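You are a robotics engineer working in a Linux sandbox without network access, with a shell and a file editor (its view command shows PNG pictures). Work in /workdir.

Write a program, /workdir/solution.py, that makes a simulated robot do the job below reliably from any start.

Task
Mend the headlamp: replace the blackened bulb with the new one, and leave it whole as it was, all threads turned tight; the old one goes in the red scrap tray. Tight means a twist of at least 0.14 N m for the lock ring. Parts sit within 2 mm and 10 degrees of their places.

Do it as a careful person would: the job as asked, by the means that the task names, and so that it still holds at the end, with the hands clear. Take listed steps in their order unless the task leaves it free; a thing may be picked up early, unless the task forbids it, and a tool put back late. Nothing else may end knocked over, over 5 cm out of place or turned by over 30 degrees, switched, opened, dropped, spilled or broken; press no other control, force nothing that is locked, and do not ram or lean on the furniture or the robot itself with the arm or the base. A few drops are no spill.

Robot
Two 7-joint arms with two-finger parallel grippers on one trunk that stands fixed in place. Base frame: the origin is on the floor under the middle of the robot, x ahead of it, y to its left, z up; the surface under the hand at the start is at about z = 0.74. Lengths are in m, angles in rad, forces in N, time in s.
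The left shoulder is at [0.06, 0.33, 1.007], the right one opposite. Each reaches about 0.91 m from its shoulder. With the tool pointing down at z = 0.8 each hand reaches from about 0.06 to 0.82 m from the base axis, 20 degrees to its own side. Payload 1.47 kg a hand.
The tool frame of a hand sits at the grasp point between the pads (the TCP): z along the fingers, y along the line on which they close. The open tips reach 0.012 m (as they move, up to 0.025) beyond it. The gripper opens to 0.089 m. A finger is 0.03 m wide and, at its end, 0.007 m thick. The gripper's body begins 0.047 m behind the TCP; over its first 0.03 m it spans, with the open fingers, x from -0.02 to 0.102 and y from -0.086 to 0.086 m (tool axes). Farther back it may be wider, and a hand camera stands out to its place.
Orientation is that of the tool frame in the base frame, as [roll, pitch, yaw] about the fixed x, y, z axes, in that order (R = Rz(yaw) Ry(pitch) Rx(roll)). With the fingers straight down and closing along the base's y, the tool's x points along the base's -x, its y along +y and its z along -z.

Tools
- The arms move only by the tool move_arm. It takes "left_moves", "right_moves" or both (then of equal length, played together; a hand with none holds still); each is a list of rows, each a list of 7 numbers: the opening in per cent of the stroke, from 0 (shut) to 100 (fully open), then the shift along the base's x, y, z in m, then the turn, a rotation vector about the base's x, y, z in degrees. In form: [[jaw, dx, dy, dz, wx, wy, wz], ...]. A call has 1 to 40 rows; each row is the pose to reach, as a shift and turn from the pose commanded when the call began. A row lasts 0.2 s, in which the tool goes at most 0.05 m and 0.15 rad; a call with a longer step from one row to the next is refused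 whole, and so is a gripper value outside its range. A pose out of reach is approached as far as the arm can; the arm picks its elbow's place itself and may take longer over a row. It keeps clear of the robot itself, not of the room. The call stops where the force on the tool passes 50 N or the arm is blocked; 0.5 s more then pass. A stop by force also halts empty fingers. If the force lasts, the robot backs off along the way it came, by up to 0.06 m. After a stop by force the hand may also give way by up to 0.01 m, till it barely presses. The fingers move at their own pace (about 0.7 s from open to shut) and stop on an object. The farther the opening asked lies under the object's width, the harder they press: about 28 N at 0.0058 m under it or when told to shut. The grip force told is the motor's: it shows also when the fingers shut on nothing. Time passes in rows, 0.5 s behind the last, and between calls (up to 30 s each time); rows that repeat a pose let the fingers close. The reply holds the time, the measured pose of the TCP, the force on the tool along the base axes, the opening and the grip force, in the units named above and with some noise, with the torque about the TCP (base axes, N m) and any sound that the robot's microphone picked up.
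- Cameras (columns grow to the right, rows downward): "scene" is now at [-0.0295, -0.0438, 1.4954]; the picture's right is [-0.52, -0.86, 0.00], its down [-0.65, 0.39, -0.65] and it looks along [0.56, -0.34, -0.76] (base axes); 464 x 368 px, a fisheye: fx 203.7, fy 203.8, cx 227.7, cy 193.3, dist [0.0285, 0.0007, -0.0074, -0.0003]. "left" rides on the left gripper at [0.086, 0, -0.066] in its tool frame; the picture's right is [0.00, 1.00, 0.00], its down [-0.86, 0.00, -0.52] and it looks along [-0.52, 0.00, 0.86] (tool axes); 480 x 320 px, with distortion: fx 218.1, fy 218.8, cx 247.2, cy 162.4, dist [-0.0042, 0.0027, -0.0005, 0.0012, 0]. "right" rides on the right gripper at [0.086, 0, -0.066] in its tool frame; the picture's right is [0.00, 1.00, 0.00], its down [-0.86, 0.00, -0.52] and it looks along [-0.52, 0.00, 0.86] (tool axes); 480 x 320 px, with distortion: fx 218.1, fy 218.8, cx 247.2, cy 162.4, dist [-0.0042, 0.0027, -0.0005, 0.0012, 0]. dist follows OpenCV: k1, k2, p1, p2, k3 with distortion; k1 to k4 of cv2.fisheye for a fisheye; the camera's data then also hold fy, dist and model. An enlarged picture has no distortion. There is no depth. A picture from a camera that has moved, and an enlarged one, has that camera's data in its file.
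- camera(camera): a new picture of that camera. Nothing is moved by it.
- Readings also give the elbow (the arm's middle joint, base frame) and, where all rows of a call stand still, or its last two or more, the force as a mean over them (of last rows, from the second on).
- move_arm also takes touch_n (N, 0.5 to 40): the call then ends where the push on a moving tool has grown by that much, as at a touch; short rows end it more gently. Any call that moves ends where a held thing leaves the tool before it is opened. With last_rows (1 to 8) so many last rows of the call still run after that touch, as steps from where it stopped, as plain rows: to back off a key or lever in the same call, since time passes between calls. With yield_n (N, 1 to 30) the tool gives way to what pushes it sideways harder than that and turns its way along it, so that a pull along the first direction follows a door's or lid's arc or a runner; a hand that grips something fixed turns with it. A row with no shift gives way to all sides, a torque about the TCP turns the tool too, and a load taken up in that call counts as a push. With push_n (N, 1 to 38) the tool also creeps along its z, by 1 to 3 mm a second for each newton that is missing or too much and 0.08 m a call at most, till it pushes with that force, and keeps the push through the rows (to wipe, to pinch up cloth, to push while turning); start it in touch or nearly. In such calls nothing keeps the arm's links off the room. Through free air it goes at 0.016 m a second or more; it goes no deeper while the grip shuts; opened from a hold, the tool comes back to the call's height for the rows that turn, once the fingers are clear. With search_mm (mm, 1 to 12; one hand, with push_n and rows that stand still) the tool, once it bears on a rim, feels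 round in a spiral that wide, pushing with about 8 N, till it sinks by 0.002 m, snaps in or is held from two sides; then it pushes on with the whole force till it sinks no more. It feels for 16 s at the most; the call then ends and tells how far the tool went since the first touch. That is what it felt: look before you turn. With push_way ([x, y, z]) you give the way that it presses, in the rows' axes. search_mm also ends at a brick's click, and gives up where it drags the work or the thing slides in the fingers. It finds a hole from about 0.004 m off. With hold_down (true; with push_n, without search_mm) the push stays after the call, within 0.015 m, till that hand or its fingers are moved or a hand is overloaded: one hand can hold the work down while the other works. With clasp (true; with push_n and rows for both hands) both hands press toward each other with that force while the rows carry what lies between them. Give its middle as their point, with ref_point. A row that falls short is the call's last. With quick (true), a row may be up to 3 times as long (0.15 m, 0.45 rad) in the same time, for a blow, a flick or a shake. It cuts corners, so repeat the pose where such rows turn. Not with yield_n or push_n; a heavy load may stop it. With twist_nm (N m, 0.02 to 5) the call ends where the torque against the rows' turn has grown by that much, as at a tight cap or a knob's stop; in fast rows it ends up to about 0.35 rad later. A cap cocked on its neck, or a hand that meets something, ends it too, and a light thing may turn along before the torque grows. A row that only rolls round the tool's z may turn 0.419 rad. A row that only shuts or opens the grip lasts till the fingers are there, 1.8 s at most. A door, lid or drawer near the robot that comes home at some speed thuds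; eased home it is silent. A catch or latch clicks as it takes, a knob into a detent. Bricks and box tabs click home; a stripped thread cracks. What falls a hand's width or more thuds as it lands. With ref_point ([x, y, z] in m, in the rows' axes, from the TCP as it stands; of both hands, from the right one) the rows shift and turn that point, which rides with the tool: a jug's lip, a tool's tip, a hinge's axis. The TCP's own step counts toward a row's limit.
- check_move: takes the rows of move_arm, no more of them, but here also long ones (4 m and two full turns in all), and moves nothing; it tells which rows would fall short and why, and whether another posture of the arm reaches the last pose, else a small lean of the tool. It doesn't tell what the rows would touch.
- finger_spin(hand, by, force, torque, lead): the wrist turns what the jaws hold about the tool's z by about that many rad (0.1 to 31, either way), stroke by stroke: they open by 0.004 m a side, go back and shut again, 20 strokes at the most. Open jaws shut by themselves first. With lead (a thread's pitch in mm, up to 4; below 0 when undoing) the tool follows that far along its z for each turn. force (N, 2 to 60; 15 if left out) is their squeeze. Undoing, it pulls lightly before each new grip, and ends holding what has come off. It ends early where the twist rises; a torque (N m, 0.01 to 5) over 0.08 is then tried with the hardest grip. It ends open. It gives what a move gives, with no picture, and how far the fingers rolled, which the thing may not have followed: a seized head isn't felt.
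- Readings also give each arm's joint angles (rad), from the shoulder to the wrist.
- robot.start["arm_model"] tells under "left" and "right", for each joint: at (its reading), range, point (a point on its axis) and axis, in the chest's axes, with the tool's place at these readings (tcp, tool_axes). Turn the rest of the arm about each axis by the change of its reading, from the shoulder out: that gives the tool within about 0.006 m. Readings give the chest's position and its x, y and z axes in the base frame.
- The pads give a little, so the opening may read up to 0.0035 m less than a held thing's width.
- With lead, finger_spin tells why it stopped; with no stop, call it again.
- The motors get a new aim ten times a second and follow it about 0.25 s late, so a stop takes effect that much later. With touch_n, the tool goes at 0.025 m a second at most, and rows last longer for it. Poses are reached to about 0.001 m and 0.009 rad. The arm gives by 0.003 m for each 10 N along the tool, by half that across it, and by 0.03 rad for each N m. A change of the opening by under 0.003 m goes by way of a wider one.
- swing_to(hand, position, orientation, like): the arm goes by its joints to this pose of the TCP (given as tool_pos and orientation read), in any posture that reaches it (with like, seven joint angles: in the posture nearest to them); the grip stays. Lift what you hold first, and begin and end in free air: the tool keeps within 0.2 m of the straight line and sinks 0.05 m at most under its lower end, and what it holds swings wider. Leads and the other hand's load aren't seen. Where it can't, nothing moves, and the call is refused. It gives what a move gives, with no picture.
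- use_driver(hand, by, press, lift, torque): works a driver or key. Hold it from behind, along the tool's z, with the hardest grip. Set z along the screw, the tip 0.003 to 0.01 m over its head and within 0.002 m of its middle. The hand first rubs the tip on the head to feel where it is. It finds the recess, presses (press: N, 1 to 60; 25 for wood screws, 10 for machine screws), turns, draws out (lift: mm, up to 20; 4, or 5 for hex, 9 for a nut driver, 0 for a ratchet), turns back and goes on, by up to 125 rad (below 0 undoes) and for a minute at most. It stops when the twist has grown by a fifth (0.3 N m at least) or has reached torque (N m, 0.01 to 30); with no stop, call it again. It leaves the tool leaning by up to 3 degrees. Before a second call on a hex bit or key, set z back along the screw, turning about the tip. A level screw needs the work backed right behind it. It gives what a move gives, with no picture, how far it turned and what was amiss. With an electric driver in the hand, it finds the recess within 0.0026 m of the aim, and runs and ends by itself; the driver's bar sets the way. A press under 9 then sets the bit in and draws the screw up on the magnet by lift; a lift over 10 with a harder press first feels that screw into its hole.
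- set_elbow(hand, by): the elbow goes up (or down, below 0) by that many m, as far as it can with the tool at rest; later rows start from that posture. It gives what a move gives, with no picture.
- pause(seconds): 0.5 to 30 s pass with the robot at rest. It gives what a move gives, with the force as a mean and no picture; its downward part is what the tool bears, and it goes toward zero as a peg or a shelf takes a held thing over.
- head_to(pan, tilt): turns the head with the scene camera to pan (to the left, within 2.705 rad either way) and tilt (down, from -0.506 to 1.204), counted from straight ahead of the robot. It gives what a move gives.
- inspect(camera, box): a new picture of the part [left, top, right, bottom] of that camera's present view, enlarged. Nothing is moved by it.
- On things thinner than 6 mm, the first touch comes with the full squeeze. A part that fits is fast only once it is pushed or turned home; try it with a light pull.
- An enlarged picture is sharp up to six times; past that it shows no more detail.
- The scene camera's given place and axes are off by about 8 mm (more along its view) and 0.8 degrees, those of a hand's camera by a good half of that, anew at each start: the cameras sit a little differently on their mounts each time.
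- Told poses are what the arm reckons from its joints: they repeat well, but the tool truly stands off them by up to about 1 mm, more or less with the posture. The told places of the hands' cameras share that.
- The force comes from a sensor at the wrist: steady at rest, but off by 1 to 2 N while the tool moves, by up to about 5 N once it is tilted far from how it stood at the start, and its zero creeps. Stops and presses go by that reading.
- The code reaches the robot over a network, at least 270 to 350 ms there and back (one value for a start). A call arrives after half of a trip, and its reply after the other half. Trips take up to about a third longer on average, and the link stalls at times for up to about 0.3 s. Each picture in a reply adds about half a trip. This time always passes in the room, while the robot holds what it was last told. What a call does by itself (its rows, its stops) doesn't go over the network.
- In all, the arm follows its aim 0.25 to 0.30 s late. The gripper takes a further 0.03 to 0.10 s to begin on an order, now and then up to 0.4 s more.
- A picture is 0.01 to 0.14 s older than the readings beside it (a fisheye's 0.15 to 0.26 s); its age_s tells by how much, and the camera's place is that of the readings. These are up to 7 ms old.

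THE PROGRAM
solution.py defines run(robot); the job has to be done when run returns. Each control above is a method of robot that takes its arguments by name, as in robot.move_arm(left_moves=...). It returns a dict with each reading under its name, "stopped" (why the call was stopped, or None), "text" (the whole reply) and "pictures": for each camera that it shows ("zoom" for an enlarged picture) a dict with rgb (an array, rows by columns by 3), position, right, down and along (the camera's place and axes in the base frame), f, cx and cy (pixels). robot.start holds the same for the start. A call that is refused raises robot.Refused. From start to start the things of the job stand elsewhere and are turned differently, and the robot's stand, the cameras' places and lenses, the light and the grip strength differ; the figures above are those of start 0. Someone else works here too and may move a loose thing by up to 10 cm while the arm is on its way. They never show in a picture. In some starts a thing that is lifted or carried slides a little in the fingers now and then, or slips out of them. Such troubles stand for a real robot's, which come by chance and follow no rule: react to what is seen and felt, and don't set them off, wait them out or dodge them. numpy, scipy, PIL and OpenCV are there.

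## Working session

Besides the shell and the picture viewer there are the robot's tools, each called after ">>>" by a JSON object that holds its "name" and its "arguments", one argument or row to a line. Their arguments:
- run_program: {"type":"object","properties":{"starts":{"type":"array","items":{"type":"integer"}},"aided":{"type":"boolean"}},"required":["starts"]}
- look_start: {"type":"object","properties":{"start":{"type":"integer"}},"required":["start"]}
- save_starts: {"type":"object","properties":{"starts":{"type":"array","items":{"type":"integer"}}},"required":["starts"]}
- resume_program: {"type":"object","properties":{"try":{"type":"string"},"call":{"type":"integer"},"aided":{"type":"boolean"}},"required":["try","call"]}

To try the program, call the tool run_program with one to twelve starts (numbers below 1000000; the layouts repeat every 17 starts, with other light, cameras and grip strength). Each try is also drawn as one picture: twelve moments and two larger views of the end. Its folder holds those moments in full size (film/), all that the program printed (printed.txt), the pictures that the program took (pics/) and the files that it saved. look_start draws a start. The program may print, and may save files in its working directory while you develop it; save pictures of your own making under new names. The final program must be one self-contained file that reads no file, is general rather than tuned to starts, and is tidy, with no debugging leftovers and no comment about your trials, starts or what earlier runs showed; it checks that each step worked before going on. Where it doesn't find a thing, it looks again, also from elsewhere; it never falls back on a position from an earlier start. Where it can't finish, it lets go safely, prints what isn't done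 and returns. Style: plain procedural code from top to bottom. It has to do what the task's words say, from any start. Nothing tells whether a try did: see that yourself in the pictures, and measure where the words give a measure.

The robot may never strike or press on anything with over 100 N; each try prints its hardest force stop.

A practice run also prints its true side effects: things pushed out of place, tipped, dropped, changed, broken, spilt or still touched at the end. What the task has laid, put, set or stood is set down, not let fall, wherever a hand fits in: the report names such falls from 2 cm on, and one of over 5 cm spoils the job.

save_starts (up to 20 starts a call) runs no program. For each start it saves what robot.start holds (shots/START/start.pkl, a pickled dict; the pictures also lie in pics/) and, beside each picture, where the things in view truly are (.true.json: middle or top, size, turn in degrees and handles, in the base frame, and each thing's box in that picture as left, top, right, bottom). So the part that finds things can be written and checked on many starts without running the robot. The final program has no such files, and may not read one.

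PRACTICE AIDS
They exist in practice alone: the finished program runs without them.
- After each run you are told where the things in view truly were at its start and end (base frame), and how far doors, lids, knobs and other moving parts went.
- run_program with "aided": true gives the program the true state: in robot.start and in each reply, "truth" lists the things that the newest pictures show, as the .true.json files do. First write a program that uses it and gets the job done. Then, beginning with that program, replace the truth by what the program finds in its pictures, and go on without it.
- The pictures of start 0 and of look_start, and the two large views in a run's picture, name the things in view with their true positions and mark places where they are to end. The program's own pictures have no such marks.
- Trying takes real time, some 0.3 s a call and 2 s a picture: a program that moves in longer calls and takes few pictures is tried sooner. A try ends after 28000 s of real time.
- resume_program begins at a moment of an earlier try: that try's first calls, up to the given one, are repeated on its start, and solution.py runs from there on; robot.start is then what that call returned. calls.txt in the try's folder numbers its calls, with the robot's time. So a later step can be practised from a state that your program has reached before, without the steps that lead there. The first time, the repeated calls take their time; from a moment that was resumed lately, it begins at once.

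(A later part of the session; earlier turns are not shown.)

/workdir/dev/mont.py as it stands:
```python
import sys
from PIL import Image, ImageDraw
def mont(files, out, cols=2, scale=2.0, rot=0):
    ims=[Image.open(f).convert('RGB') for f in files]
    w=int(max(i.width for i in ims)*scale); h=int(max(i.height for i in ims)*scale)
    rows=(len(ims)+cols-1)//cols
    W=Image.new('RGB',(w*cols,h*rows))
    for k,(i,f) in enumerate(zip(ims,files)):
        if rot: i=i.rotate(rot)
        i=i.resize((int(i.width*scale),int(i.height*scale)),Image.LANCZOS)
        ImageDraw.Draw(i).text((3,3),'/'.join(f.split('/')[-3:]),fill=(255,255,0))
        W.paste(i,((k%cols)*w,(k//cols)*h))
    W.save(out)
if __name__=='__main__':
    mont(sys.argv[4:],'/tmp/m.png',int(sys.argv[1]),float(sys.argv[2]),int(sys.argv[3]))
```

```bash
cd /workdir && ls && ls runs | tail -20 && cat src/a_head.py src/b_arm.py src/c_see.py
```

```text
dev
pics
runs
shots
solution.py
src
start0
002_start0
003_start0
003_start14
003_start9
005_start14
006_start14
007_start14
008_start14
009_start12
009_start3
009_start5
009_start8
010_start14
011_start17
011_start26
"""Replace the blackened bulb of a headlamp.

The boot is pulled off, the lock ring undone and the old bulb laid in the tray; the new bulb is
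seated in its slots, the ring turned tight and the boot pushed home. Parts are located by fitting
their shapes to the edges in the pictures. Poses are 4 x 4 matrices in metres, angles in degrees.
"""
import cv2
import numpy as np
from scipy.spatial.transform import Rotation

MM = 0.001
TABLE = 0.74
UP = np.array([0.0, 0.0, 1.0])

SIDE = {"left": 1, "right": -1}
SHOULDER = {"left": np.array([0.06, 0.33, 1.007]), "right": np.array([0.06, -0.33, 1.007])}
STROKE = 0.0888
MAX_STRETCH = 0.635
TRAVEL_HEIGHT = 0.96

robot = None
state = {}


class GiveUp(Exception):
    """The job cannot be carried on."""


# ---------------------------------------------------------------- geometry

def shift(x=0.0, y=0.0, z=0.0):
    pose = np.eye(4)
    pose[:3, 3] = x, y, z
    return pose


def turn(x=0.0, y=0.0, z=0.0):
    """Pose that turns by the rotation vector (x, y, z)."""
    pose = np.eye(4)
    pose[:3, :3] = Rotation.from_rotvec([x, y, z], degrees=True).as_matrix()
    return pose


def inverse(pose):
    return np.linalg.inv(pose)


def place(pose):
    return pose[:3, 3].copy()


def apply(pose, points):
    return np.asarray(points) @ pose[:3, :3].T + pose[:3, 3]


def rotation_vector(pose):
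    return Rotation.from_matrix(pose[:3, :3]).as_rotvec(degrees=True)


def bearing(vector):
    return np.degrees(np.arctan2(vector[1], vector[0]))


def wrap(angle):
    return (angle + 180) % 360 - 180


def tilt(pose):
    return np.degrees(np.arccos(np.clip(pose[2, 2], -1, 1)))


def length(vectors):
    return np.linalg.norm(vectors, axis=-1)


def grid(*axes):
    return np.stack(np.meshgrid(*axes, indexing="ij"), -1).reshape(-1, len(axes))


def span(half, step):
    count = int(round(half / step))
    return np.arange(-count, count + 1) * step


def lean(towards, angle):
    """Turn that tips the vertical by the angle towards a bearing."""
    return turn(z=towards) @ turn(y=angle) @ turn(z=-towards)


def lean_and_yaw(pose):
    """Split an orientation into a lean of its z axis (a rotation vector) after a yaw."""
    leaning = lean(bearing(pose[:3, 2]), tilt(pose))
    return rotation_vector(leaning), bearing((leaning.T @ pose)[:3, 0])


FINGERS_DOWN = turn(y=180)


# ---------------------------------------------------------------- arms

def tool(hand):
    reply = state["reply"]
    pose = shift(*reply[hand + "_tool_pos"])
    pose[:3, :3] = Rotation.from_euler("xyz", reply[hand + "_orientation"]).as_matrix()
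    return pose


def reading(hand, name):
    return np.array(state["reply"][hand + "_" + name])


def finger_reach(width):
    """How far the finger tips stand beyond the TCP at this opening."""
    return np.sqrt(0.055 ** 2 - (width / 2 - 0.009) ** 2) - 0.030


def wrist_point(hand, pose):
    along = pose[:3, 2]
    point = place(pose) - 0.247 * along
    outward = point - SHOULDER[hand]
    outward -= (outward @ along) * along
    return point - 0.076 * outward / length(outward)


def stretch(hand, pose):
    return length(wrist_point(hand, pose) - SHOULDER[hand])


def roll(hand, pose):
    """The hand's roll, 0 to 360; the last joint has its stops where the camera faces the shoulder."""
    yaw = lean_and_yaw(pose @ FINGERS_DOWN)[1]
    return SIDE[hand] * (yaw - bearing(place(pose) - SHOULDER[hand])) % 360


def in_reach(hand, pose):
    return stretch(hand, pose) < MAX_STRETCH and 18 < roll(hand, pose) < 342


def hand_pose(hand, point, rolled, leaning=0.0):
    """Tool pose at a point, with this roll, and the wrist leaning back towards the shoulder."""
    outward = bearing(point - SHOULDER[hand])
    return shift(*point) @ lean(outward, -leaning) @ turn(z=outward + SIDE[hand] * rolled) @ FINGERS_DOWN


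def path(hand, goal, step):
    """Rows (without the opening) that lead straight to the goal and never roll past the stops."""
    start = tool(hand)
    lean_0, yaw_0 = lean_and_yaw(start @ FINGERS_DOWN)
    lean_1, yaw_1 = lean_and_yaw(goal @ FINGERS_DOWN)
    joint = np.degrees(reading(hand, "joint angles")[6])
    rolling = wrap(joint + roll(hand, goal) - roll(hand, start)) - joint
    swinging = wrap(bearing(place(goal) - SHOULDER[hand]) - bearing(place(start) - SHOULDER[hand]))
    yawing = SIDE[hand] * rolling + swinging
    way = place(goal) - place(start)
    count = int(max(length(way) / step, (length(lean_1 - lean_0) + abs(yawing)) / 8)) + 1
    rows = []
    for part in np.arange(1, count + 1) / count:
        pose = turn(*(lean_0 + part * (lean_1 - lean_0))) @ turn(z=yaw_0 + part * yawing) @ FINGERS_DOWN
        rows.append(np.r_[part * way, rotation_vector(pose @ start.T)])
    return rows


def play(hand, rows, **options):
    """Run rows of any number, keeping the opening. Returns why they were stopped, if they were."""
    opening = float(np.clip(100 * state["opening"][hand] / STROKE, 0, 100))
    done = np.zeros(6)
    for first in range(0, len(rows), 40):
        part = rows[first:first + 40]
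        moves = [[opening, *(row[:3] - done[:3]).tolist(),
                  *rotation_vector(turn(*row[3:]) @ turn(*done[3:]).T).tolist()] for row in part]
        state["reply"] = robot.move_arm(**{hand + "_moves": moves}, **options)
        if state["reply"]["stopped"]:
            return state["reply"]["stopped"]
        done = part[-1]
    return None


def move(hand, goal, step=0.04, **options):
    rows = path(hand, goal, step)
    return play(hand, rows + rows[-1:] * 2, **options)


def set_opening(hand, width):
    state["opening"][hand] = width
    play(hand, [np.zeros(6)] * 2)


# ---------------------------------------------------------------- pictures

def told_camera(picture):
    pose = shift(*picture["position"])
    axes = np.c_[picture["right"], picture["down"], picture["along"]]
    pose[:3, :3] = Rotation.from_matrix(axes).as_matrix()
    return pose


def make_view(picture, camera):
    """An enlarged picture with its camera's pose, ready for measuring."""
    tones = cv2.GaussianBlur(16 * np.sqrt(picture["rgb"].astype(np.float32)), (0, 0), 1.0)
    return {"camera": camera, "f": picture["f"], "centre": np.array([picture["cx"], picture["cy"]]),
            "rgb": picture["rgb"], "tones": tones, "gradients": {}}


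def project(view, points):
    local = (np.asarray(points) - view["camera"][:3, 3]) @ view["camera"][:3, :3]
    return view["centre"] + view["f"] * local[..., :2] / np.maximum(local[..., 2:], 1e-3)


def on_level(view, pixels, height):
    """Where the rays through these pixels meet a level plane."""
    flat = (np.atleast_2d(pixels) - view["centre"]) / view["f"]
    rays = np.c_[flat, np.ones(len(flat))] @ view["camera"][:3, :3].T
    return place(view["camera"]) + rays * (height - view["camera"][2, 3]) / np.minimum(rays[:, 2:], -1e-3)


def sample(image, pixels):
    flat = pixels.reshape(-1, 2).astype(np.float32)
    padded = np.resize(flat, (len(flat) // 1024 + 1, 1024, 2))
    values = cv2.remap(image, padded, None, cv2.INTER_LINEAR).reshape(-1, *image.shape[2:])
    return values[:len(flat)].reshape(*pixels.shape[:-1], *image.shape[2:])


def in_picture(view, pixels):
    return ((pixels > 3) & (pixels < np.array(view["rgb"].shape[1::-1]) - 4)).all(-1)


def hand_view(hand, point, half):
    """Enlarged picture by a hand's camera of what lies within `half` of a point."""
    lens = robot.start["pictures"][hand]
    camera = tool(hand) @ state["mount"][hand]
    local = apply(inverse(camera), point)
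    size = np.array(lens["rgb"].shape[1::-1])
    extent = size / 2 * min(1.0, 2 * half * lens["f"] / local[2] / size[1])
    middle = np.clip([lens["cx"], lens["cy"]] + lens["f"] * local[:2] / local[2], extent, size - extent)
    box = np.r_[middle - extent, middle + extent].round().astype(int).tolist()
    return make_view(robot.inspect(camera=hand, box=box)["pictures"]["zoom"], camera)


def head_view(point, zoom):
    """Enlarged picture by the head's camera round a point."""
    lens = state["head"]
    local = apply(inverse(told_camera(lens)), point)
    off_axis = np.arctan2(length(local[:2]), local[2])
    size = np.array(lens["rgb"].shape[1::-1])
    extent = size / 2 / zoom
    middle = [lens["cx"], lens["cy"]] + lens["f"] * off_axis * local[:2] / length(local[:2])
    middle = np.clip(middle, extent, size - extent)
    box = np.r_[middle - extent, middle + extent].round().astype(int).tolist()
    picture = robot.inspect(camera="scene", box=box)["pictures"]["zoom"]
    return make_view(picture, told_camera(picture))
```

```bash
cd /workdir && cat dev/survey.py && cat runs/011_start17/log.txt runs/011_start26/log.txt && ls runs/011_start17 runs/011_start17/pics && cat dev/eng.py
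```

```text
import pickle
def truth(r, name):
    for t in r.get('truth', []):
        if t['name'] == name: return t
def slim(v): return {k:v[k] for k in ('camera','f','centre','rgb')}
def vpose(hand,P,rolled,dist):
    for leaning in range(0,50,3):
        T=hand_pose(hand,P,rolled,leaning); cam=T@state['mount'][hand]
        T=shift(*(P-dist*cam[:3,2]-place(cam)))@T
        if in_reach(hand,T): break
    return T
def run(r):
    global robot
    robot=r; state.update(reply=r.start,opening={h:STROKE for h in SIDE})
    state['mount']={h:inverse(tool(h))@told_camera(r.start['pictures'][h]) for h in SIDE}
    D={'mount':dict(state['mount'])}; log=open('log.txt','w')
    def mv(h,T):
        s=move(h,T); print(h,s,(place(tool(h))-place(T)).round(4),rotation_vector(tool(h)@T.T).round(2),round(roll(h,T)),np.degrees(reading(h,'joint angles')).round(),round(stretch(h,T),3),file=log)
    for h in SIDE: mv(h,hand_pose(h,np.array([0.32,0.40*SIDE[h],1.05]),45))
    r.head_to(pan=0,tilt=0.85); x=r.camera(camera='scene'); state['head']=x['pictures']['scene']; tr={t['name']:t for t in x['truth']}
    tr.update({t['name']:t for t in r.start['truth']})
    D['wide']=slim(head_view([0.55,0.0,TABLE],1.7))
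    D['tiles']=[slim(head_view([x,y,TABLE],4)) for x,y in grid([0.42,0.74],[-0.28,0.05,0.38])]
    b=np.array(tr['new bulb']['centre']); L=np.array(tr['rubber boot']['centre']); D['truth']=tr
    h='left'
    mv(h,hand_pose(h,np.array([0.42,L[1]+0.15,0.97]),45))
    D['fingers']=[slim(hand_view(h,apply(tool(h),[0,s*0.05,-0.005]),0.036)) for s in (1,-1)]
    D['ftool']=tool(h)
    D['over']=[]
    for P,rolled in ((L+[-0.05,0.15,-0.1],45),):
        mv(h,vpose(h,P,rolled,0.36)); D['over'].append(slim(hand_view(h,P,0.18)))
    D['lamp']=[]
    for rolled in (45,135):
        mv(h,vpose(h,L,rolled,0.22)); D['lamp'].append(slim(hand_view(h,L,0.06)))
    D['bulb']=[]
    for rolled in (240,140,40):
        mv(h,vpose(h,b,rolled,0.25)); D['bulb'].append(slim(hand_view(h,b,0.05)))
    pickle.dump(D,open('data.pkl','wb')); log.close()
left None [ 0.     -0.0003  0.0003] [ 0.14 -0.05  0.02] 45 [  22.  -48.  -25.  138.  -18.   87. -114.] 0.348
right None [-0.0002  0.     -0.0002] [ 0.1  -0.16  0.28] 45 [  42.  -56.  -35.  137.  -28.   94. -102.] 0.348
left None [ 0.     -0.0002 -0.001 ] [-0.02  0.27  0.15] 45 [  50.   -8.  -17.  125.   -2.   63. -133.] 0.409
left None [0.0001 0.0002 0.0008] [-0.02 -0.19 -0.2 ] 53 [  47.   11.  -18.   98.    3.   71. -130.] 0.514
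left None [-0.0004  0.0003  0.0001] [ 0.07  0.01 -0.07] 47 [  40.   47.  -12.   48.    9.   83. -137.] 0.634
left None [ 0.0008 -0.0002  0.0001] [-0.04 -0.14  0.02] 137 [ 46.  49. -27.  48.  21.  77. -51.] 0.633
left None [ 0.0001  0.0003 -0.0005] [ 0.07 -0.05  0.08] 237 [ 63.  41. -47.  80.  30.  72.  40.] 0.567
left None [-0.0002 -0.0002  0.0004] [ 0.13  0.24 -0.  ] 143 [ 55.  38. -27.  76.  17.  70. -47.] 0.578
left None [-0.      0.0002 -0.0003] [-0.09  0.25  0.03] 43 [  48.   22.  -13.   98.    6.   61. -141.] 0.514
left None [ 0.0002  0.0001 -0.0001] [-0.05  0.12  0.13] 45 [  29.  -50.  -29.  137.  -21.   89. -110.] 0.348
right None [-0.0004 -0.0008 -0.0001] [-0.01 -0.1   0.05] 45 [  43.  -57.  -35.  136.  -29.   94. -100.] 0.348
left None [-0.0004  0.0005  0.    ] [-0.07 -0.24 -0.09] 45 [  55.  -20.  -32.  134.  -12.   64. -125.] 0.372
left None [ 0.0007 -0.0008  0.0001] [-0.02  0.09 -0.3 ] 53 [  55.    6.  -35.  105.    4.   70. -130.] 0.488
left None [-0.0003  0.0006  0.    ] [-0.06  0.04  0.18] 47 [  44.   39.  -29.   63.   19.   82. -142.] 0.609
left None [-0.0004  0.0001  0.0001] [ 0.07 -0.05  0.24] 137 [ 46.  48. -41.  53.  30.  84. -55.] 0.625
left None [ 0.0002 -0.0002 -0.0005] [-0.14  0.06 -0.23] 237 [ 25.  61. -55.  54.  49.  74.  39.] 0.619
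left None [ 0.     -0.0003  0.001 ] [-0.29  0.06  0.1 ] 142 [ 24.  60. -45.  48.  40.  74. -51.] 0.63
left None [0.0002 0.0002 0.0001] [-0.26 -0.17 -0.03] 42 [  20.   55.  -30.   51.   25.   79. -147.] 0.629
runs/011_start17:
calls.txt
data.pkl
film
film.png
log.txt
pics
printed.txt
solution.py

runs/011_start17/pics:
000_left.json
000_left.png
000_right.json
000_right.png
000_scene.json
000_scene.png
005_scene.json
005_scene.png
006_zoom.json
006_zoom.png
007_zoom.json
007_zoom.png
008_zoom.json
008_zoom.png
009_zoom.json
009_zoom.png
010_zoom.json
010_zoom.png
011_zoom.json
011_zoom.png
012_zoom.json
012_zoom.png
015_zoom.json
015_zoom.png
016_zoom.json
016_zoom.png
018_zoom.json
018_zoom.png
021_zoom.json
021_zoom.png
023_zoom.json
023_zoom.png
026_zoom.json
026_zoom.png
028_zoom.json
028_zoom.png
031_zoom.json
031_zoom.png
import numpy as np, cv2
from scipy.spatial.transform import Rotation as Rot
from scipy.ndimage import map_coordinates
from scipy.optimize import least_squares
np.set_printoptions(precision=3,suppress=True,linewidth=200)
MOUNT_P=np.array([0.08643,0,-0.066]); MOUNT_R=Rot.from_rotvec(np.radians([-24.4,-24.4,87.62])).as_matrix()
def axes(pic):
    u,_,vt=np.linalg.svd(np.c_[pic['right'],pic['down'],pic['along']]); return u@vt
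def view(pic,x=np.zeros(6),tool=False):
    A=MOUNT_R if tool else axes(pic); c=MOUNT_P if tool else pic['position']
    g=cv2.GaussianBlur(np.sqrt(pic['rgb'].astype(np.float32))*16,(0,0),1.0)
    return dict(c=c+A@x[:3],A=A@Rot.from_rotvec(x[3:6]).as_matrix(),f=pic['f'],o=np.array([pic['cx'],pic['cy']]),g=g,rgb=pic['rgb'])
def proj(v,P):
    d=(P-v['c'])@v['A']; return v['o']+v['f']*d[...,:2]/d[...,2:]
def hits(v,P,T,reach):
    uv=proj(v,P); t=proj(v,P+1e-4*T)-uv; t/=np.linalg.norm(t,axis=1,keepdims=True)+1e-12
    n=t[:,::-1]*[1,-1]; s=np.arange(-reach-1,reach+1.01,0.5)
    prof=0
    for k in (-1.5,0,1.5):
        q=(uv[:,None]+s[None,:,None]*n[:,None]+k*t[:,None]).astype(np.float32)
        prof=prof+cv2.remap(v['g'],q,None,cv2.INTER_LINEAR,borderMode=cv2.BORDER_REPLICATE)/3
    g=np.linalg.norm(prof[:,2:]-prof[:,:-2],axis=2); s=s[1:-1]
    pk=(g[:,1:-1]>=g[:,:-2])&(g[:,1:-1]>=g[:,2:])
    sc=np.where(pk,np.sqrt(g[:,1:-1])*np.exp(-0.5*(s[1:-1]/reach)**2),0)
    k=sc.argmax(1)+1; i=np.arange(len(P))
    a,b,c=g[i,k-1],g[i,k],g[i,k+1]
    d=s[k]+0.25*(a-c)/np.minimum(a-2*b+c,-1e-6)
    H,W=v['g'].shape[:2]
    ok=(sc.max(1)>0)&(b>2.0)&(uv>3).all(1)&(uv<[W-4,H-4]).all(1)
    return uv+d[:,None]*n,n,ok,b
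def line(a,b,n=12):
    a=np.array(a,float);b=np.array(b,float); return a+np.linspace(0,1,n)[:,None]*(b-a),np.tile((b-a)/np.linalg.norm(b-a),(n,1))
def cat(L): return np.vstack([l[0] for l in L]),np.vstack([l[1] for l in L])
def draw(v,P,name,scale=2):
    im=cv2.resize(v['rgb'],None,fx=scale,fy=scale,interpolation=cv2.INTER_CUBIC)
    for u in proj(v,P): cv2.circle(im,tuple(np.round(((u+0.5)*scale-0.5)*16).astype(int).tolist()),14,(0,255,0),-1,cv2.LINE_AA,4)
    cv2.imwrite(name,im[...,::-1])
FING=np.array([[-8.97,43.85,9.83,9.02,44.11,10.34],[-13.61,44.1,3.47,-14.68,44.54,-21.49],[16.21,51.23,7.48,15.92,51.45,-1.52],[15.58,47.4,10.29,15.56,49.9,10.31],[8.02,58.28,-4.51,8.05,58.37,-21.5]]).reshape(-1,2,3)/1000
def fingercal(pics):
    P,T=cat([line(a*[1,s,1],b*[1,s,1],12) for a,b in FING for s in (1,-1)])
    x=np.zeros(6)
    for reach in (30,16,8,4,3):
        Hs=[(p,*hits(view(p,x,True),P,T,reach)) for p in pics]
        def res(y):
            out=[y*[100,100,100,60,60,60]]
            for p,q,n,ok,b in Hs:
                v=dict(c=MOUNT_P+MOUNT_R@y[:3],A=MOUNT_R@Rot.from_rotvec(y[3:]).as_matrix(),f=p['f'],o=np.array([p['cx'],p['cy']]))
                out.append(((proj(v,P)-q)*n).sum(1)[ok&(b>6)])
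            return np.concatenate(out)
        x=least_squares(res,x,loss='cauchy',f_scale=reach/6,x_scale=0.001).x
    return x
def Rz(deg): return Rot.from_euler('z',deg,degrees=True).as_matrix()
def inside(M,P,e=0.15):
    r=np.hypot(P[...,0],P[...,1]); z=P[...,2]; out=np.zeros(r.shape,bool)
    pr=M['profile']
    for (r0,z0),(r1,z1) in zip(pr[:-1],pr[1:]):
        if z0!=z1: out^=((z0>z)!=(z1>z))&(r+e*np.sign(z1-z0)<r0+(z-z0)*(r1-r0)/(z1-z0))
    for ang,lo,hi in M.get('boxes',[]):
        Q=P@Rz(ang); out|=((Q>np.array(lo)+e)&(Q<np.array(hi)-e)).all(-1)
    return out
def edges(M,C,n=48):
    L=[]; pr=M['profile']; a=(np.arange(n)+0.5)*2*np.pi/n
    for k in M['rings']:
        r,z=pr[k]; L.append((np.c_[r*np.cos(a),r*np.sin(a),np.full(n,z)],np.c_[-np.sin(a),np.cos(a),np.zeros(n)]))
    for k in M['sides']:
        (r0,z0),(r1,z1)=pr[k],pr[k+1]
        d=np.arccos(np.clip((r0+(r1-r0)/(z1-z0)*(C[2]-z0))/max(np.hypot(C[0],C[1]),1e-6),-1,1))
        for s in (1,-1):
            t=np.arctan2(C[1],C[0])+s*d; A=np.array([r0*np.cos(t),r0*np.sin(t),z0]); B=np.array([r1*np.cos(t),r1*np.sin(t),z1])
            L.append(line(A+(B-A)*0.08,B+(A-B)*0.08,10))
    for ang,lo,hi in M.get('boxes',[]):
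        for ax in range(3):
            o=[i for i in range(3) if i!=ax]
            if abs(hi[ax]-lo[ax]-0.8)<1e-9: continue
            for u in (lo,hi):
                for w in (lo,hi):
                    A=np.zeros(3);A[o[0]]=u[o[0]];A[o[1]]=w[o[1]];B=A.copy();A[ax]=lo[ax];B[ax]=hi[ax]
                    L.append(line(Rz(ang)@(A+(B-A)*0.2),Rz(ang)@(B+(A-B)*0.2),M.get('nb',4)))
    return cat(L)
STEPS=np.r_[0.3,0.6,np.arange(1,20,0.8),np.arange(20,70,2)]
def visible(M,P,C):
    d=C-P; d/=np.linalg.norm(d,axis=1,keepdims=True)
    return ~inside(M,P[:,None]+STEPS[None,:,None]*d[:,None]).any(1)
def fitdims(make,m0,names,V,pos,R,free=(1,1,1,1,1,1),reaches=(8,6,5,4,3,3),out='/tmp/f',pw=1.0):
    m=np.array(m0,float); O=np.zeros((len(V),3)); free=np.array(free)
    for reach in reaches:
        Hs=[]
        for v,o in zip(V,O):
            C=(v['c']-pos-o)@R*1000; M=make(m); P,T=edges(M,C); vis=visible(M,P,C)
            q,n,ok,b=hits(v,pos+o+P@R.T/1000,T@R.T,reach); Hs.append((C,q,n,ok&vis,vis))
        def res(y):
            M=make(y[:len(m)]); x=y[len(m):len(m)+6]*free; OO=y[len(m)+6:].reshape(-1,3)/1000
            R2=R@Rot.from_rotvec(x[3:]/100).as_matrix(); r=[]
            for v,o,(C,q,n,ok,_) in zip(V,OO,Hs):
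                P=edges(M,C)[0]; r.append(((proj(v,pos+x[:3]/1000+o+P@R2.T/1000)-q)*n).sum(1)[ok])
            return np.concatenate(r+[OO.ravel()*1000*3,(y[:len(m)]-m0)*pw,y[len(m):len(m)+6]*0.1])
        s=least_squares(res,np.r_[m,np.zeros(6),O.ravel()*1000],loss='cauchy',f_scale=max(0.7,reach/5),max_nfev=8)
        m=s.x[:len(m)]; x=s.x[len(m):len(m)+6]*free; O=s.x[len(m)+6:].reshape(-1,3)/1000
        pos=pos+x[:3]/1000; R=R@Rot.from_rotvec(x[3:]/100).as_matrix()
    print(dict(zip(names,m.round(2).tolist())),'med',np.median(abs(s.fun)).round(2)); print('pos',pos*1000,Rot.from_matrix(R).as_euler('xyz',degrees=True),'offs',abs(O).max(0)*1000)
    for i,(v,o,H) in enumerate(zip(V,O,Hs)): draw(v,(pos+o+edges(make(m),H[0])[0]@R.T/1000)[H[4]],f'{out}{i}.png')
    return m,pos,R
def grads(v,sig):
    if sig not in v:
        g=cv2.GaussianBlur(v['g'],(0,0),sig) if sig else v['g']
        gx=cv2.Sobel(g,-1,1,0)/8; gy=cv2.Sobel(g,-1,0,1)/8; k=(1+sig*sig)*2*np.pi
        v[sig]=np.dstack([(gx*gx).mean(2),(gx*gy).mean(2),(gy*gy).mean(2)])*k
    return v[sig]
def strength(v,P,T,sig,full=12):
    uv=proj(v,P); t=proj(v,P+1e-4*T)-uv; t/=np.linalg.norm(t,axis=-1,keepdims=True)+1e-12
    J=cv2.remap(grads(v,sig),uv.reshape(-1,uv.shape[-2],2).astype(np.float32),None,cv2.INTER_LINEAR).reshape(*uv.shape[:-1],3)
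    a=J[...,0]*t[...,1]**2-2*J[...,1]*t[...,0]*t[...,1]+J[...,2]*t[...,0]**2
    return np.tanh((np.sqrt(np.maximum(a,0))-np.sqrt(np.maximum(J[...,0]+J[...,2]-a,0)))/full)
def grid(*ax): return np.stack(np.meshgrid(*ax,indexing='ij'),-1).reshape(-1,len(ax))
def fingercal(pics):
    P,T=cat([line(a*[1,s,1],b*[1,s,1],12) for a,b in FING for s in (1,-1)])
    G=grid(*[np.arange(-14,14.1,1.4)/1000]*3)
    sc=sum(strength(view(p,tool=True),P[None]-(G@MOUNT_R.T)[:,None],T,3,60).sum(1) for p in pics)
    x=np.r_[G[sc.argmax()],0,0,0]
    for reach in (8,5,3,3):
        Hs=[(p,*hits(view(p,x,True),P,T,reach)) for p in pics]
        def res(y):
            out=[y*[100,100,100,100,100,100]]
            for p,q,n,ok,b in Hs:
                v=dict(c=MOUNT_P+MOUNT_R@y[:3],A=MOUNT_R@Rot.from_rotvec(y[3:]).as_matrix(),f=p['f'],o=np.array([p['cx'],p['cy']]))
                out.append(((proj(v,P)-q)*n).sum(1)[ok&(b>6)])
            return np.concatenate(out)
        s=least_squares(res,x,loss='cauchy',f_scale=reach/6,x_scale=0.001); x=s.x
    print('cal',x[:3]*1000,np.degrees(x[3:]),(abs(s.fun)<0.7).sum(),np.median(abs(s.fun)))
    return x
```

>>> {"name": "run_program", "arguments": {
  "starts": [18,19,20,21,22,23,24,25],
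  "aided": true
}}

```text
start 18: the program ran to its end; ended at 37 s after 26 calls; force stops 0; side effects: none; picture: runs/012_start18/film.png
truly, at the start (base frame, m): new bulb middle [0.677, 0.079, 0.775], turned 91.0 degrees; rubber boot middle [0.66, -0.05, 0.859], turned -90.0 degrees; scrap top [0.66, -0.32, 0.744], turned -90.0 degrees; yellow marked input gear middle [0.34, 0.09, 0.748], turned -102.0 degrees; red scrap tray middle [0.66, -0.32, 0.755], turned -90.0 degrees
truly, at the end (base frame, m): new bulb middle [0.677, 0.079, 0.775], turned 91.0 degrees; rubber boot middle [0.66, -0.05, 0.859], turned -90.0 degrees; scrap top [0.66, -0.32, 0.744], turned -90.0 degrees; bulb block middle [0.7, 0.2, 0.765], turned -90.0 degrees; leaflet middle [0.887, -0.077, 0.873], turned -79.0 degrees; yellow marked input gear middle [0.34, 0.09, 0.748], turned -102.0 degrees; red scrap tray middle [0.66, -0.32, 0.755], turned -90.0 degrees

start 19: the program ran to its end; ended at 46 s after 26 calls; force stops 0; side effects: none; picture: runs/012_start19/film.png
truly, at the start (base frame, m): new bulb middle [0.669, 0.068, 0.775], turned 134.0 degrees; rubber boot middle [0.66, -0.05, 0.859], turned -90.0 degrees; scrap top [0.66, -0.32, 0.744], turned -90.0 degrees; yellow marked input gear middle [0.34, 0.09, 0.748], turned -102.0 degrees; red scrap tray middle [0.66, -0.32, 0.755], turned -90.0 degrees; bulb block middle [0.7, 0.2, 0.765], turned -90.0 degrees
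truly, at the end (base frame, m): new bulb middle [0.669, 0.068, 0.775], turned 134.0 degrees; rubber boot middle [0.66, -0.05, 0.859], turned -90.0 degrees; scrap top [0.66, -0.32, 0.744], turned -90.0 degrees; bulb block middle [0.7, 0.2, 0.765], turned -90.0 degrees; leaflet middle [0.868, -0.004, 0.873], turned -96.0 degrees; yellow marked input gear middle [0.34, 0.09, 0.748], turned -102.0 degrees; red scrap tray middle [0.66, -0.32, 0.755], turned -90.0 degrees

start 20: the program ran to its end; ended at 37 s after 26 calls; force stops 0; side effects: none; picture: runs/012_start20/film.png
truly, at the start (base frame, m): new bulb middle [0.707, 0.18, 0.775], turned 56.0 degrees; rubber boot middle [0.66, 0.05, 0.859], turned -90.0 degrees; scrap top [0.66, -0.22, 0.744], turned -90.0 degrees; yellow marked input gear middle [0.34, 0.19, 0.748], turned -102.0 degrees; red scrap tray middle [0.66, -0.22, 0.755], turned -90.0 degrees
truly, at the end (base frame, m): new bulb middle [0.707, 0.18, 0.775], turned 56.0 degrees; rubber boot middle [0.66, 0.05, 0.859], turned -90.0 degrees; scrap top [0.66, -0.22, 0.744], turned -90.0 degrees; bulb block middle [0.7, 0.3, 0.765], turned -90.0 degrees; leaflet middle [0.92, 0.007, 0.873], turned -81.0 degrees; yellow marked input gear middle [0.34, 0.19, 0.748], turned -102.0 degrees; red scrap tray middle [0.66, -0.22, 0.755], turned -90.0 degrees

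start 21: the program ran to its end; ended at 38 s after 26 calls; force stops 0; side effects: none; picture: runs/012_start21/film.png
truly, at the start (base frame, m): new bulb middle [0.605, 0.305, 0.775], turned -93.0 degrees; rubber boot middle [0.66, 0.1, 0.859], turned -90.0 degrees; scrap top [0.66, -0.17, 0.744], turned -90.0 degrees; yellow marked input gear middle [0.34, 0.24, 0.748], turned -102.0 degrees; bulb block middle [0.7, 0.35, 0.765], turned -90.0 degrees; red scrap tray middle [0.66, -0.17, 0.755], turned -90.0 degrees
truly, at the end (base frame, m): new bulb middle [0.605, 0.305, 0.775], turned -93.0 degrees; rubber boot middle [0.66, 0.1, 0.859], turned -90.0 degrees; scrap top [0.66, -0.17, 0.744], turned -90.0 degrees; bulb block middle [0.7, 0.35, 0.765], turned -90.0 degrees; yellow marked input gear middle [0.34, 0.24, 0.748], turned -102.0 degrees; leaflet middle [0.875, 0.197, 0.873], turned -86.0 degrees

start 22: the program ran to its end; ended at 38 s after 26 calls; force stops 0; side effects: none; picture: runs/012_start22/film.png
truly, at the start (base frame, m): new bulb middle [0.704, 0.083, 0.775], turned 157.0 degrees; rubber boot middle [0.66, -0.05, 0.859], turned -90.0 degrees; scrap top [0.66, -0.32, 0.744], turned -90.0 degrees; yellow marked input gear middle [0.34, 0.09, 0.748], turned -102.0 degrees; bulb block middle [0.7, 0.2, 0.765], turned -90.0 degrees
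truly, at the end (base frame, m): new bulb middle [0.704, 0.083, 0.775], turned 157.0 degrees; rubber boot middle [0.66, -0.05, 0.859], turned -90.0 degrees; scrap top [0.66, -0.32, 0.744], turned -90.0 degrees; bulb block middle [0.7, 0.2, 0.765], turned -90.0 degrees; leaflet middle [0.858, -0.111, 0.873], turned -95.0 degrees; yellow marked input gear middle [0.34, 0.09, 0.748], turned -102.0 degrees; red scrap tray middle [0.66, -0.32, 0.755], turned -90.0 degrees

start 23: the program ran to its end; ended at 37 s after 26 calls; force stops 0; side effects: none; picture: runs/012_start23/film.png
truly, at the start (base frame, m): new bulb middle [0.479, 0.067, 0.775], turned -93.0 degrees; rubber boot middle [0.66, 0.05, 0.859], turned -90.0 degrees; scrap top [0.66, -0.22, 0.744], turned -90.0 degrees; yellow marked input gear middle [0.34, 0.19, 0.748], turned -102.0 degrees; red scrap tray middle [0.66, -0.22, 0.755], turned -90.0 degrees
truly, at the end (base frame, m): new bulb middle [0.479, 0.067, 0.775], turned -93.0 degrees; rubber boot middle [0.66, 0.05, 0.859], turned -90.0 degrees; scrap top [0.66, -0.22, 0.744], turned -90.0 degrees; yellow marked input gear middle [0.34, 0.19, 0.748], turned -102.0 degrees; bulb block middle [0.7, 0.3, 0.765], turned -90.0 degrees; red scrap tray middle [0.66, -0.22, 0.755], turned -90.0 degrees

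start 24: the program ran to its end; ended at 37 s after 26 calls; force stops 0; side effects: none; picture: runs/012_start24/film.png
truly, at the start (base frame, m): new bulb middle [0.547, 0.143, 0.775], turned -137.0 degrees; rubber boot middle [0.66, 0.15, 0.859], turned -90.0 degrees; scrap top [0.66, -0.12, 0.744], turned -90.0 degrees; yellow marked input gear middle [0.34, 0.29, 0.748], turned -102.0 degrees; bulb block middle [0.7, 0.4, 0.765], turned -90.0 degrees
truly, at the end (base frame, m): new bulb middle [0.547, 0.143, 0.775], turned -137.0 degrees; rubber boot middle [0.66, 0.15, 0.859], turned -90.0 degrees; scrap top [0.66, -0.12, 0.744], turned -90.0 degrees; yellow marked input gear middle [0.34, 0.29, 0.748], turned -102.0 degrees; red scrap tray middle [0.66, -0.12, 0.755], turned -90.0 degrees; bulb block middle [0.7, 0.4, 0.765], turned -90.0 degrees; leaflet middle [0.927, 0.115, 0.873], turned -84.0 degrees

start 25: the program ran to its end; ended at 36 s after 26 calls; force stops 0; side effects: none; picture: runs/012_start25/film.png
truly, at the start (base frame, m): new bulb middle [0.675, 0.17, 0.775], turned 71.0 degrees; rubber boot middle [0.66, 0.05, 0.859], turned -90.0 degrees; scrap top [0.66, -0.22, 0.744], turned -90.0 degrees; yellow marked input gear middle [0.34, 0.19, 0.748], turned -102.0 degrees; red scrap tray middle [0.66, -0.22, 0.755], turned -90.0 degrees; bulb block middle [0.7, 0.3, 0.765], turned -90.0 degrees
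truly, at the end (base frame, m): new bulb middle [0.675, 0.17, 0.775], turned 71.0 degrees; rubber boot middle [0.66, 0.05, 0.859], turned -90.0 degrees; scrap top [0.66, -0.22, 0.744], turned -90.0 degrees; bulb block middle [0.7, 0.3, 0.765], turned -90.0 degrees; leaflet middle [0.921, 0.112, 0.873], turned -90.0 degrees; yellow marked input gear middle [0.34, 0.19, 0.748], turned -102.0 degrees; red scrap tray middle [0.66, -0.22, 0.755], turned -90.0 degrees
```

```bash
cd /workdir && python3 dev/mont.py 4 0.8 0 runs/011_start17/pics/0{06,07,08,09,10,11,12,15,16,18,21,23,26,28,31}_zoom.png
```

```text
(no output)
```

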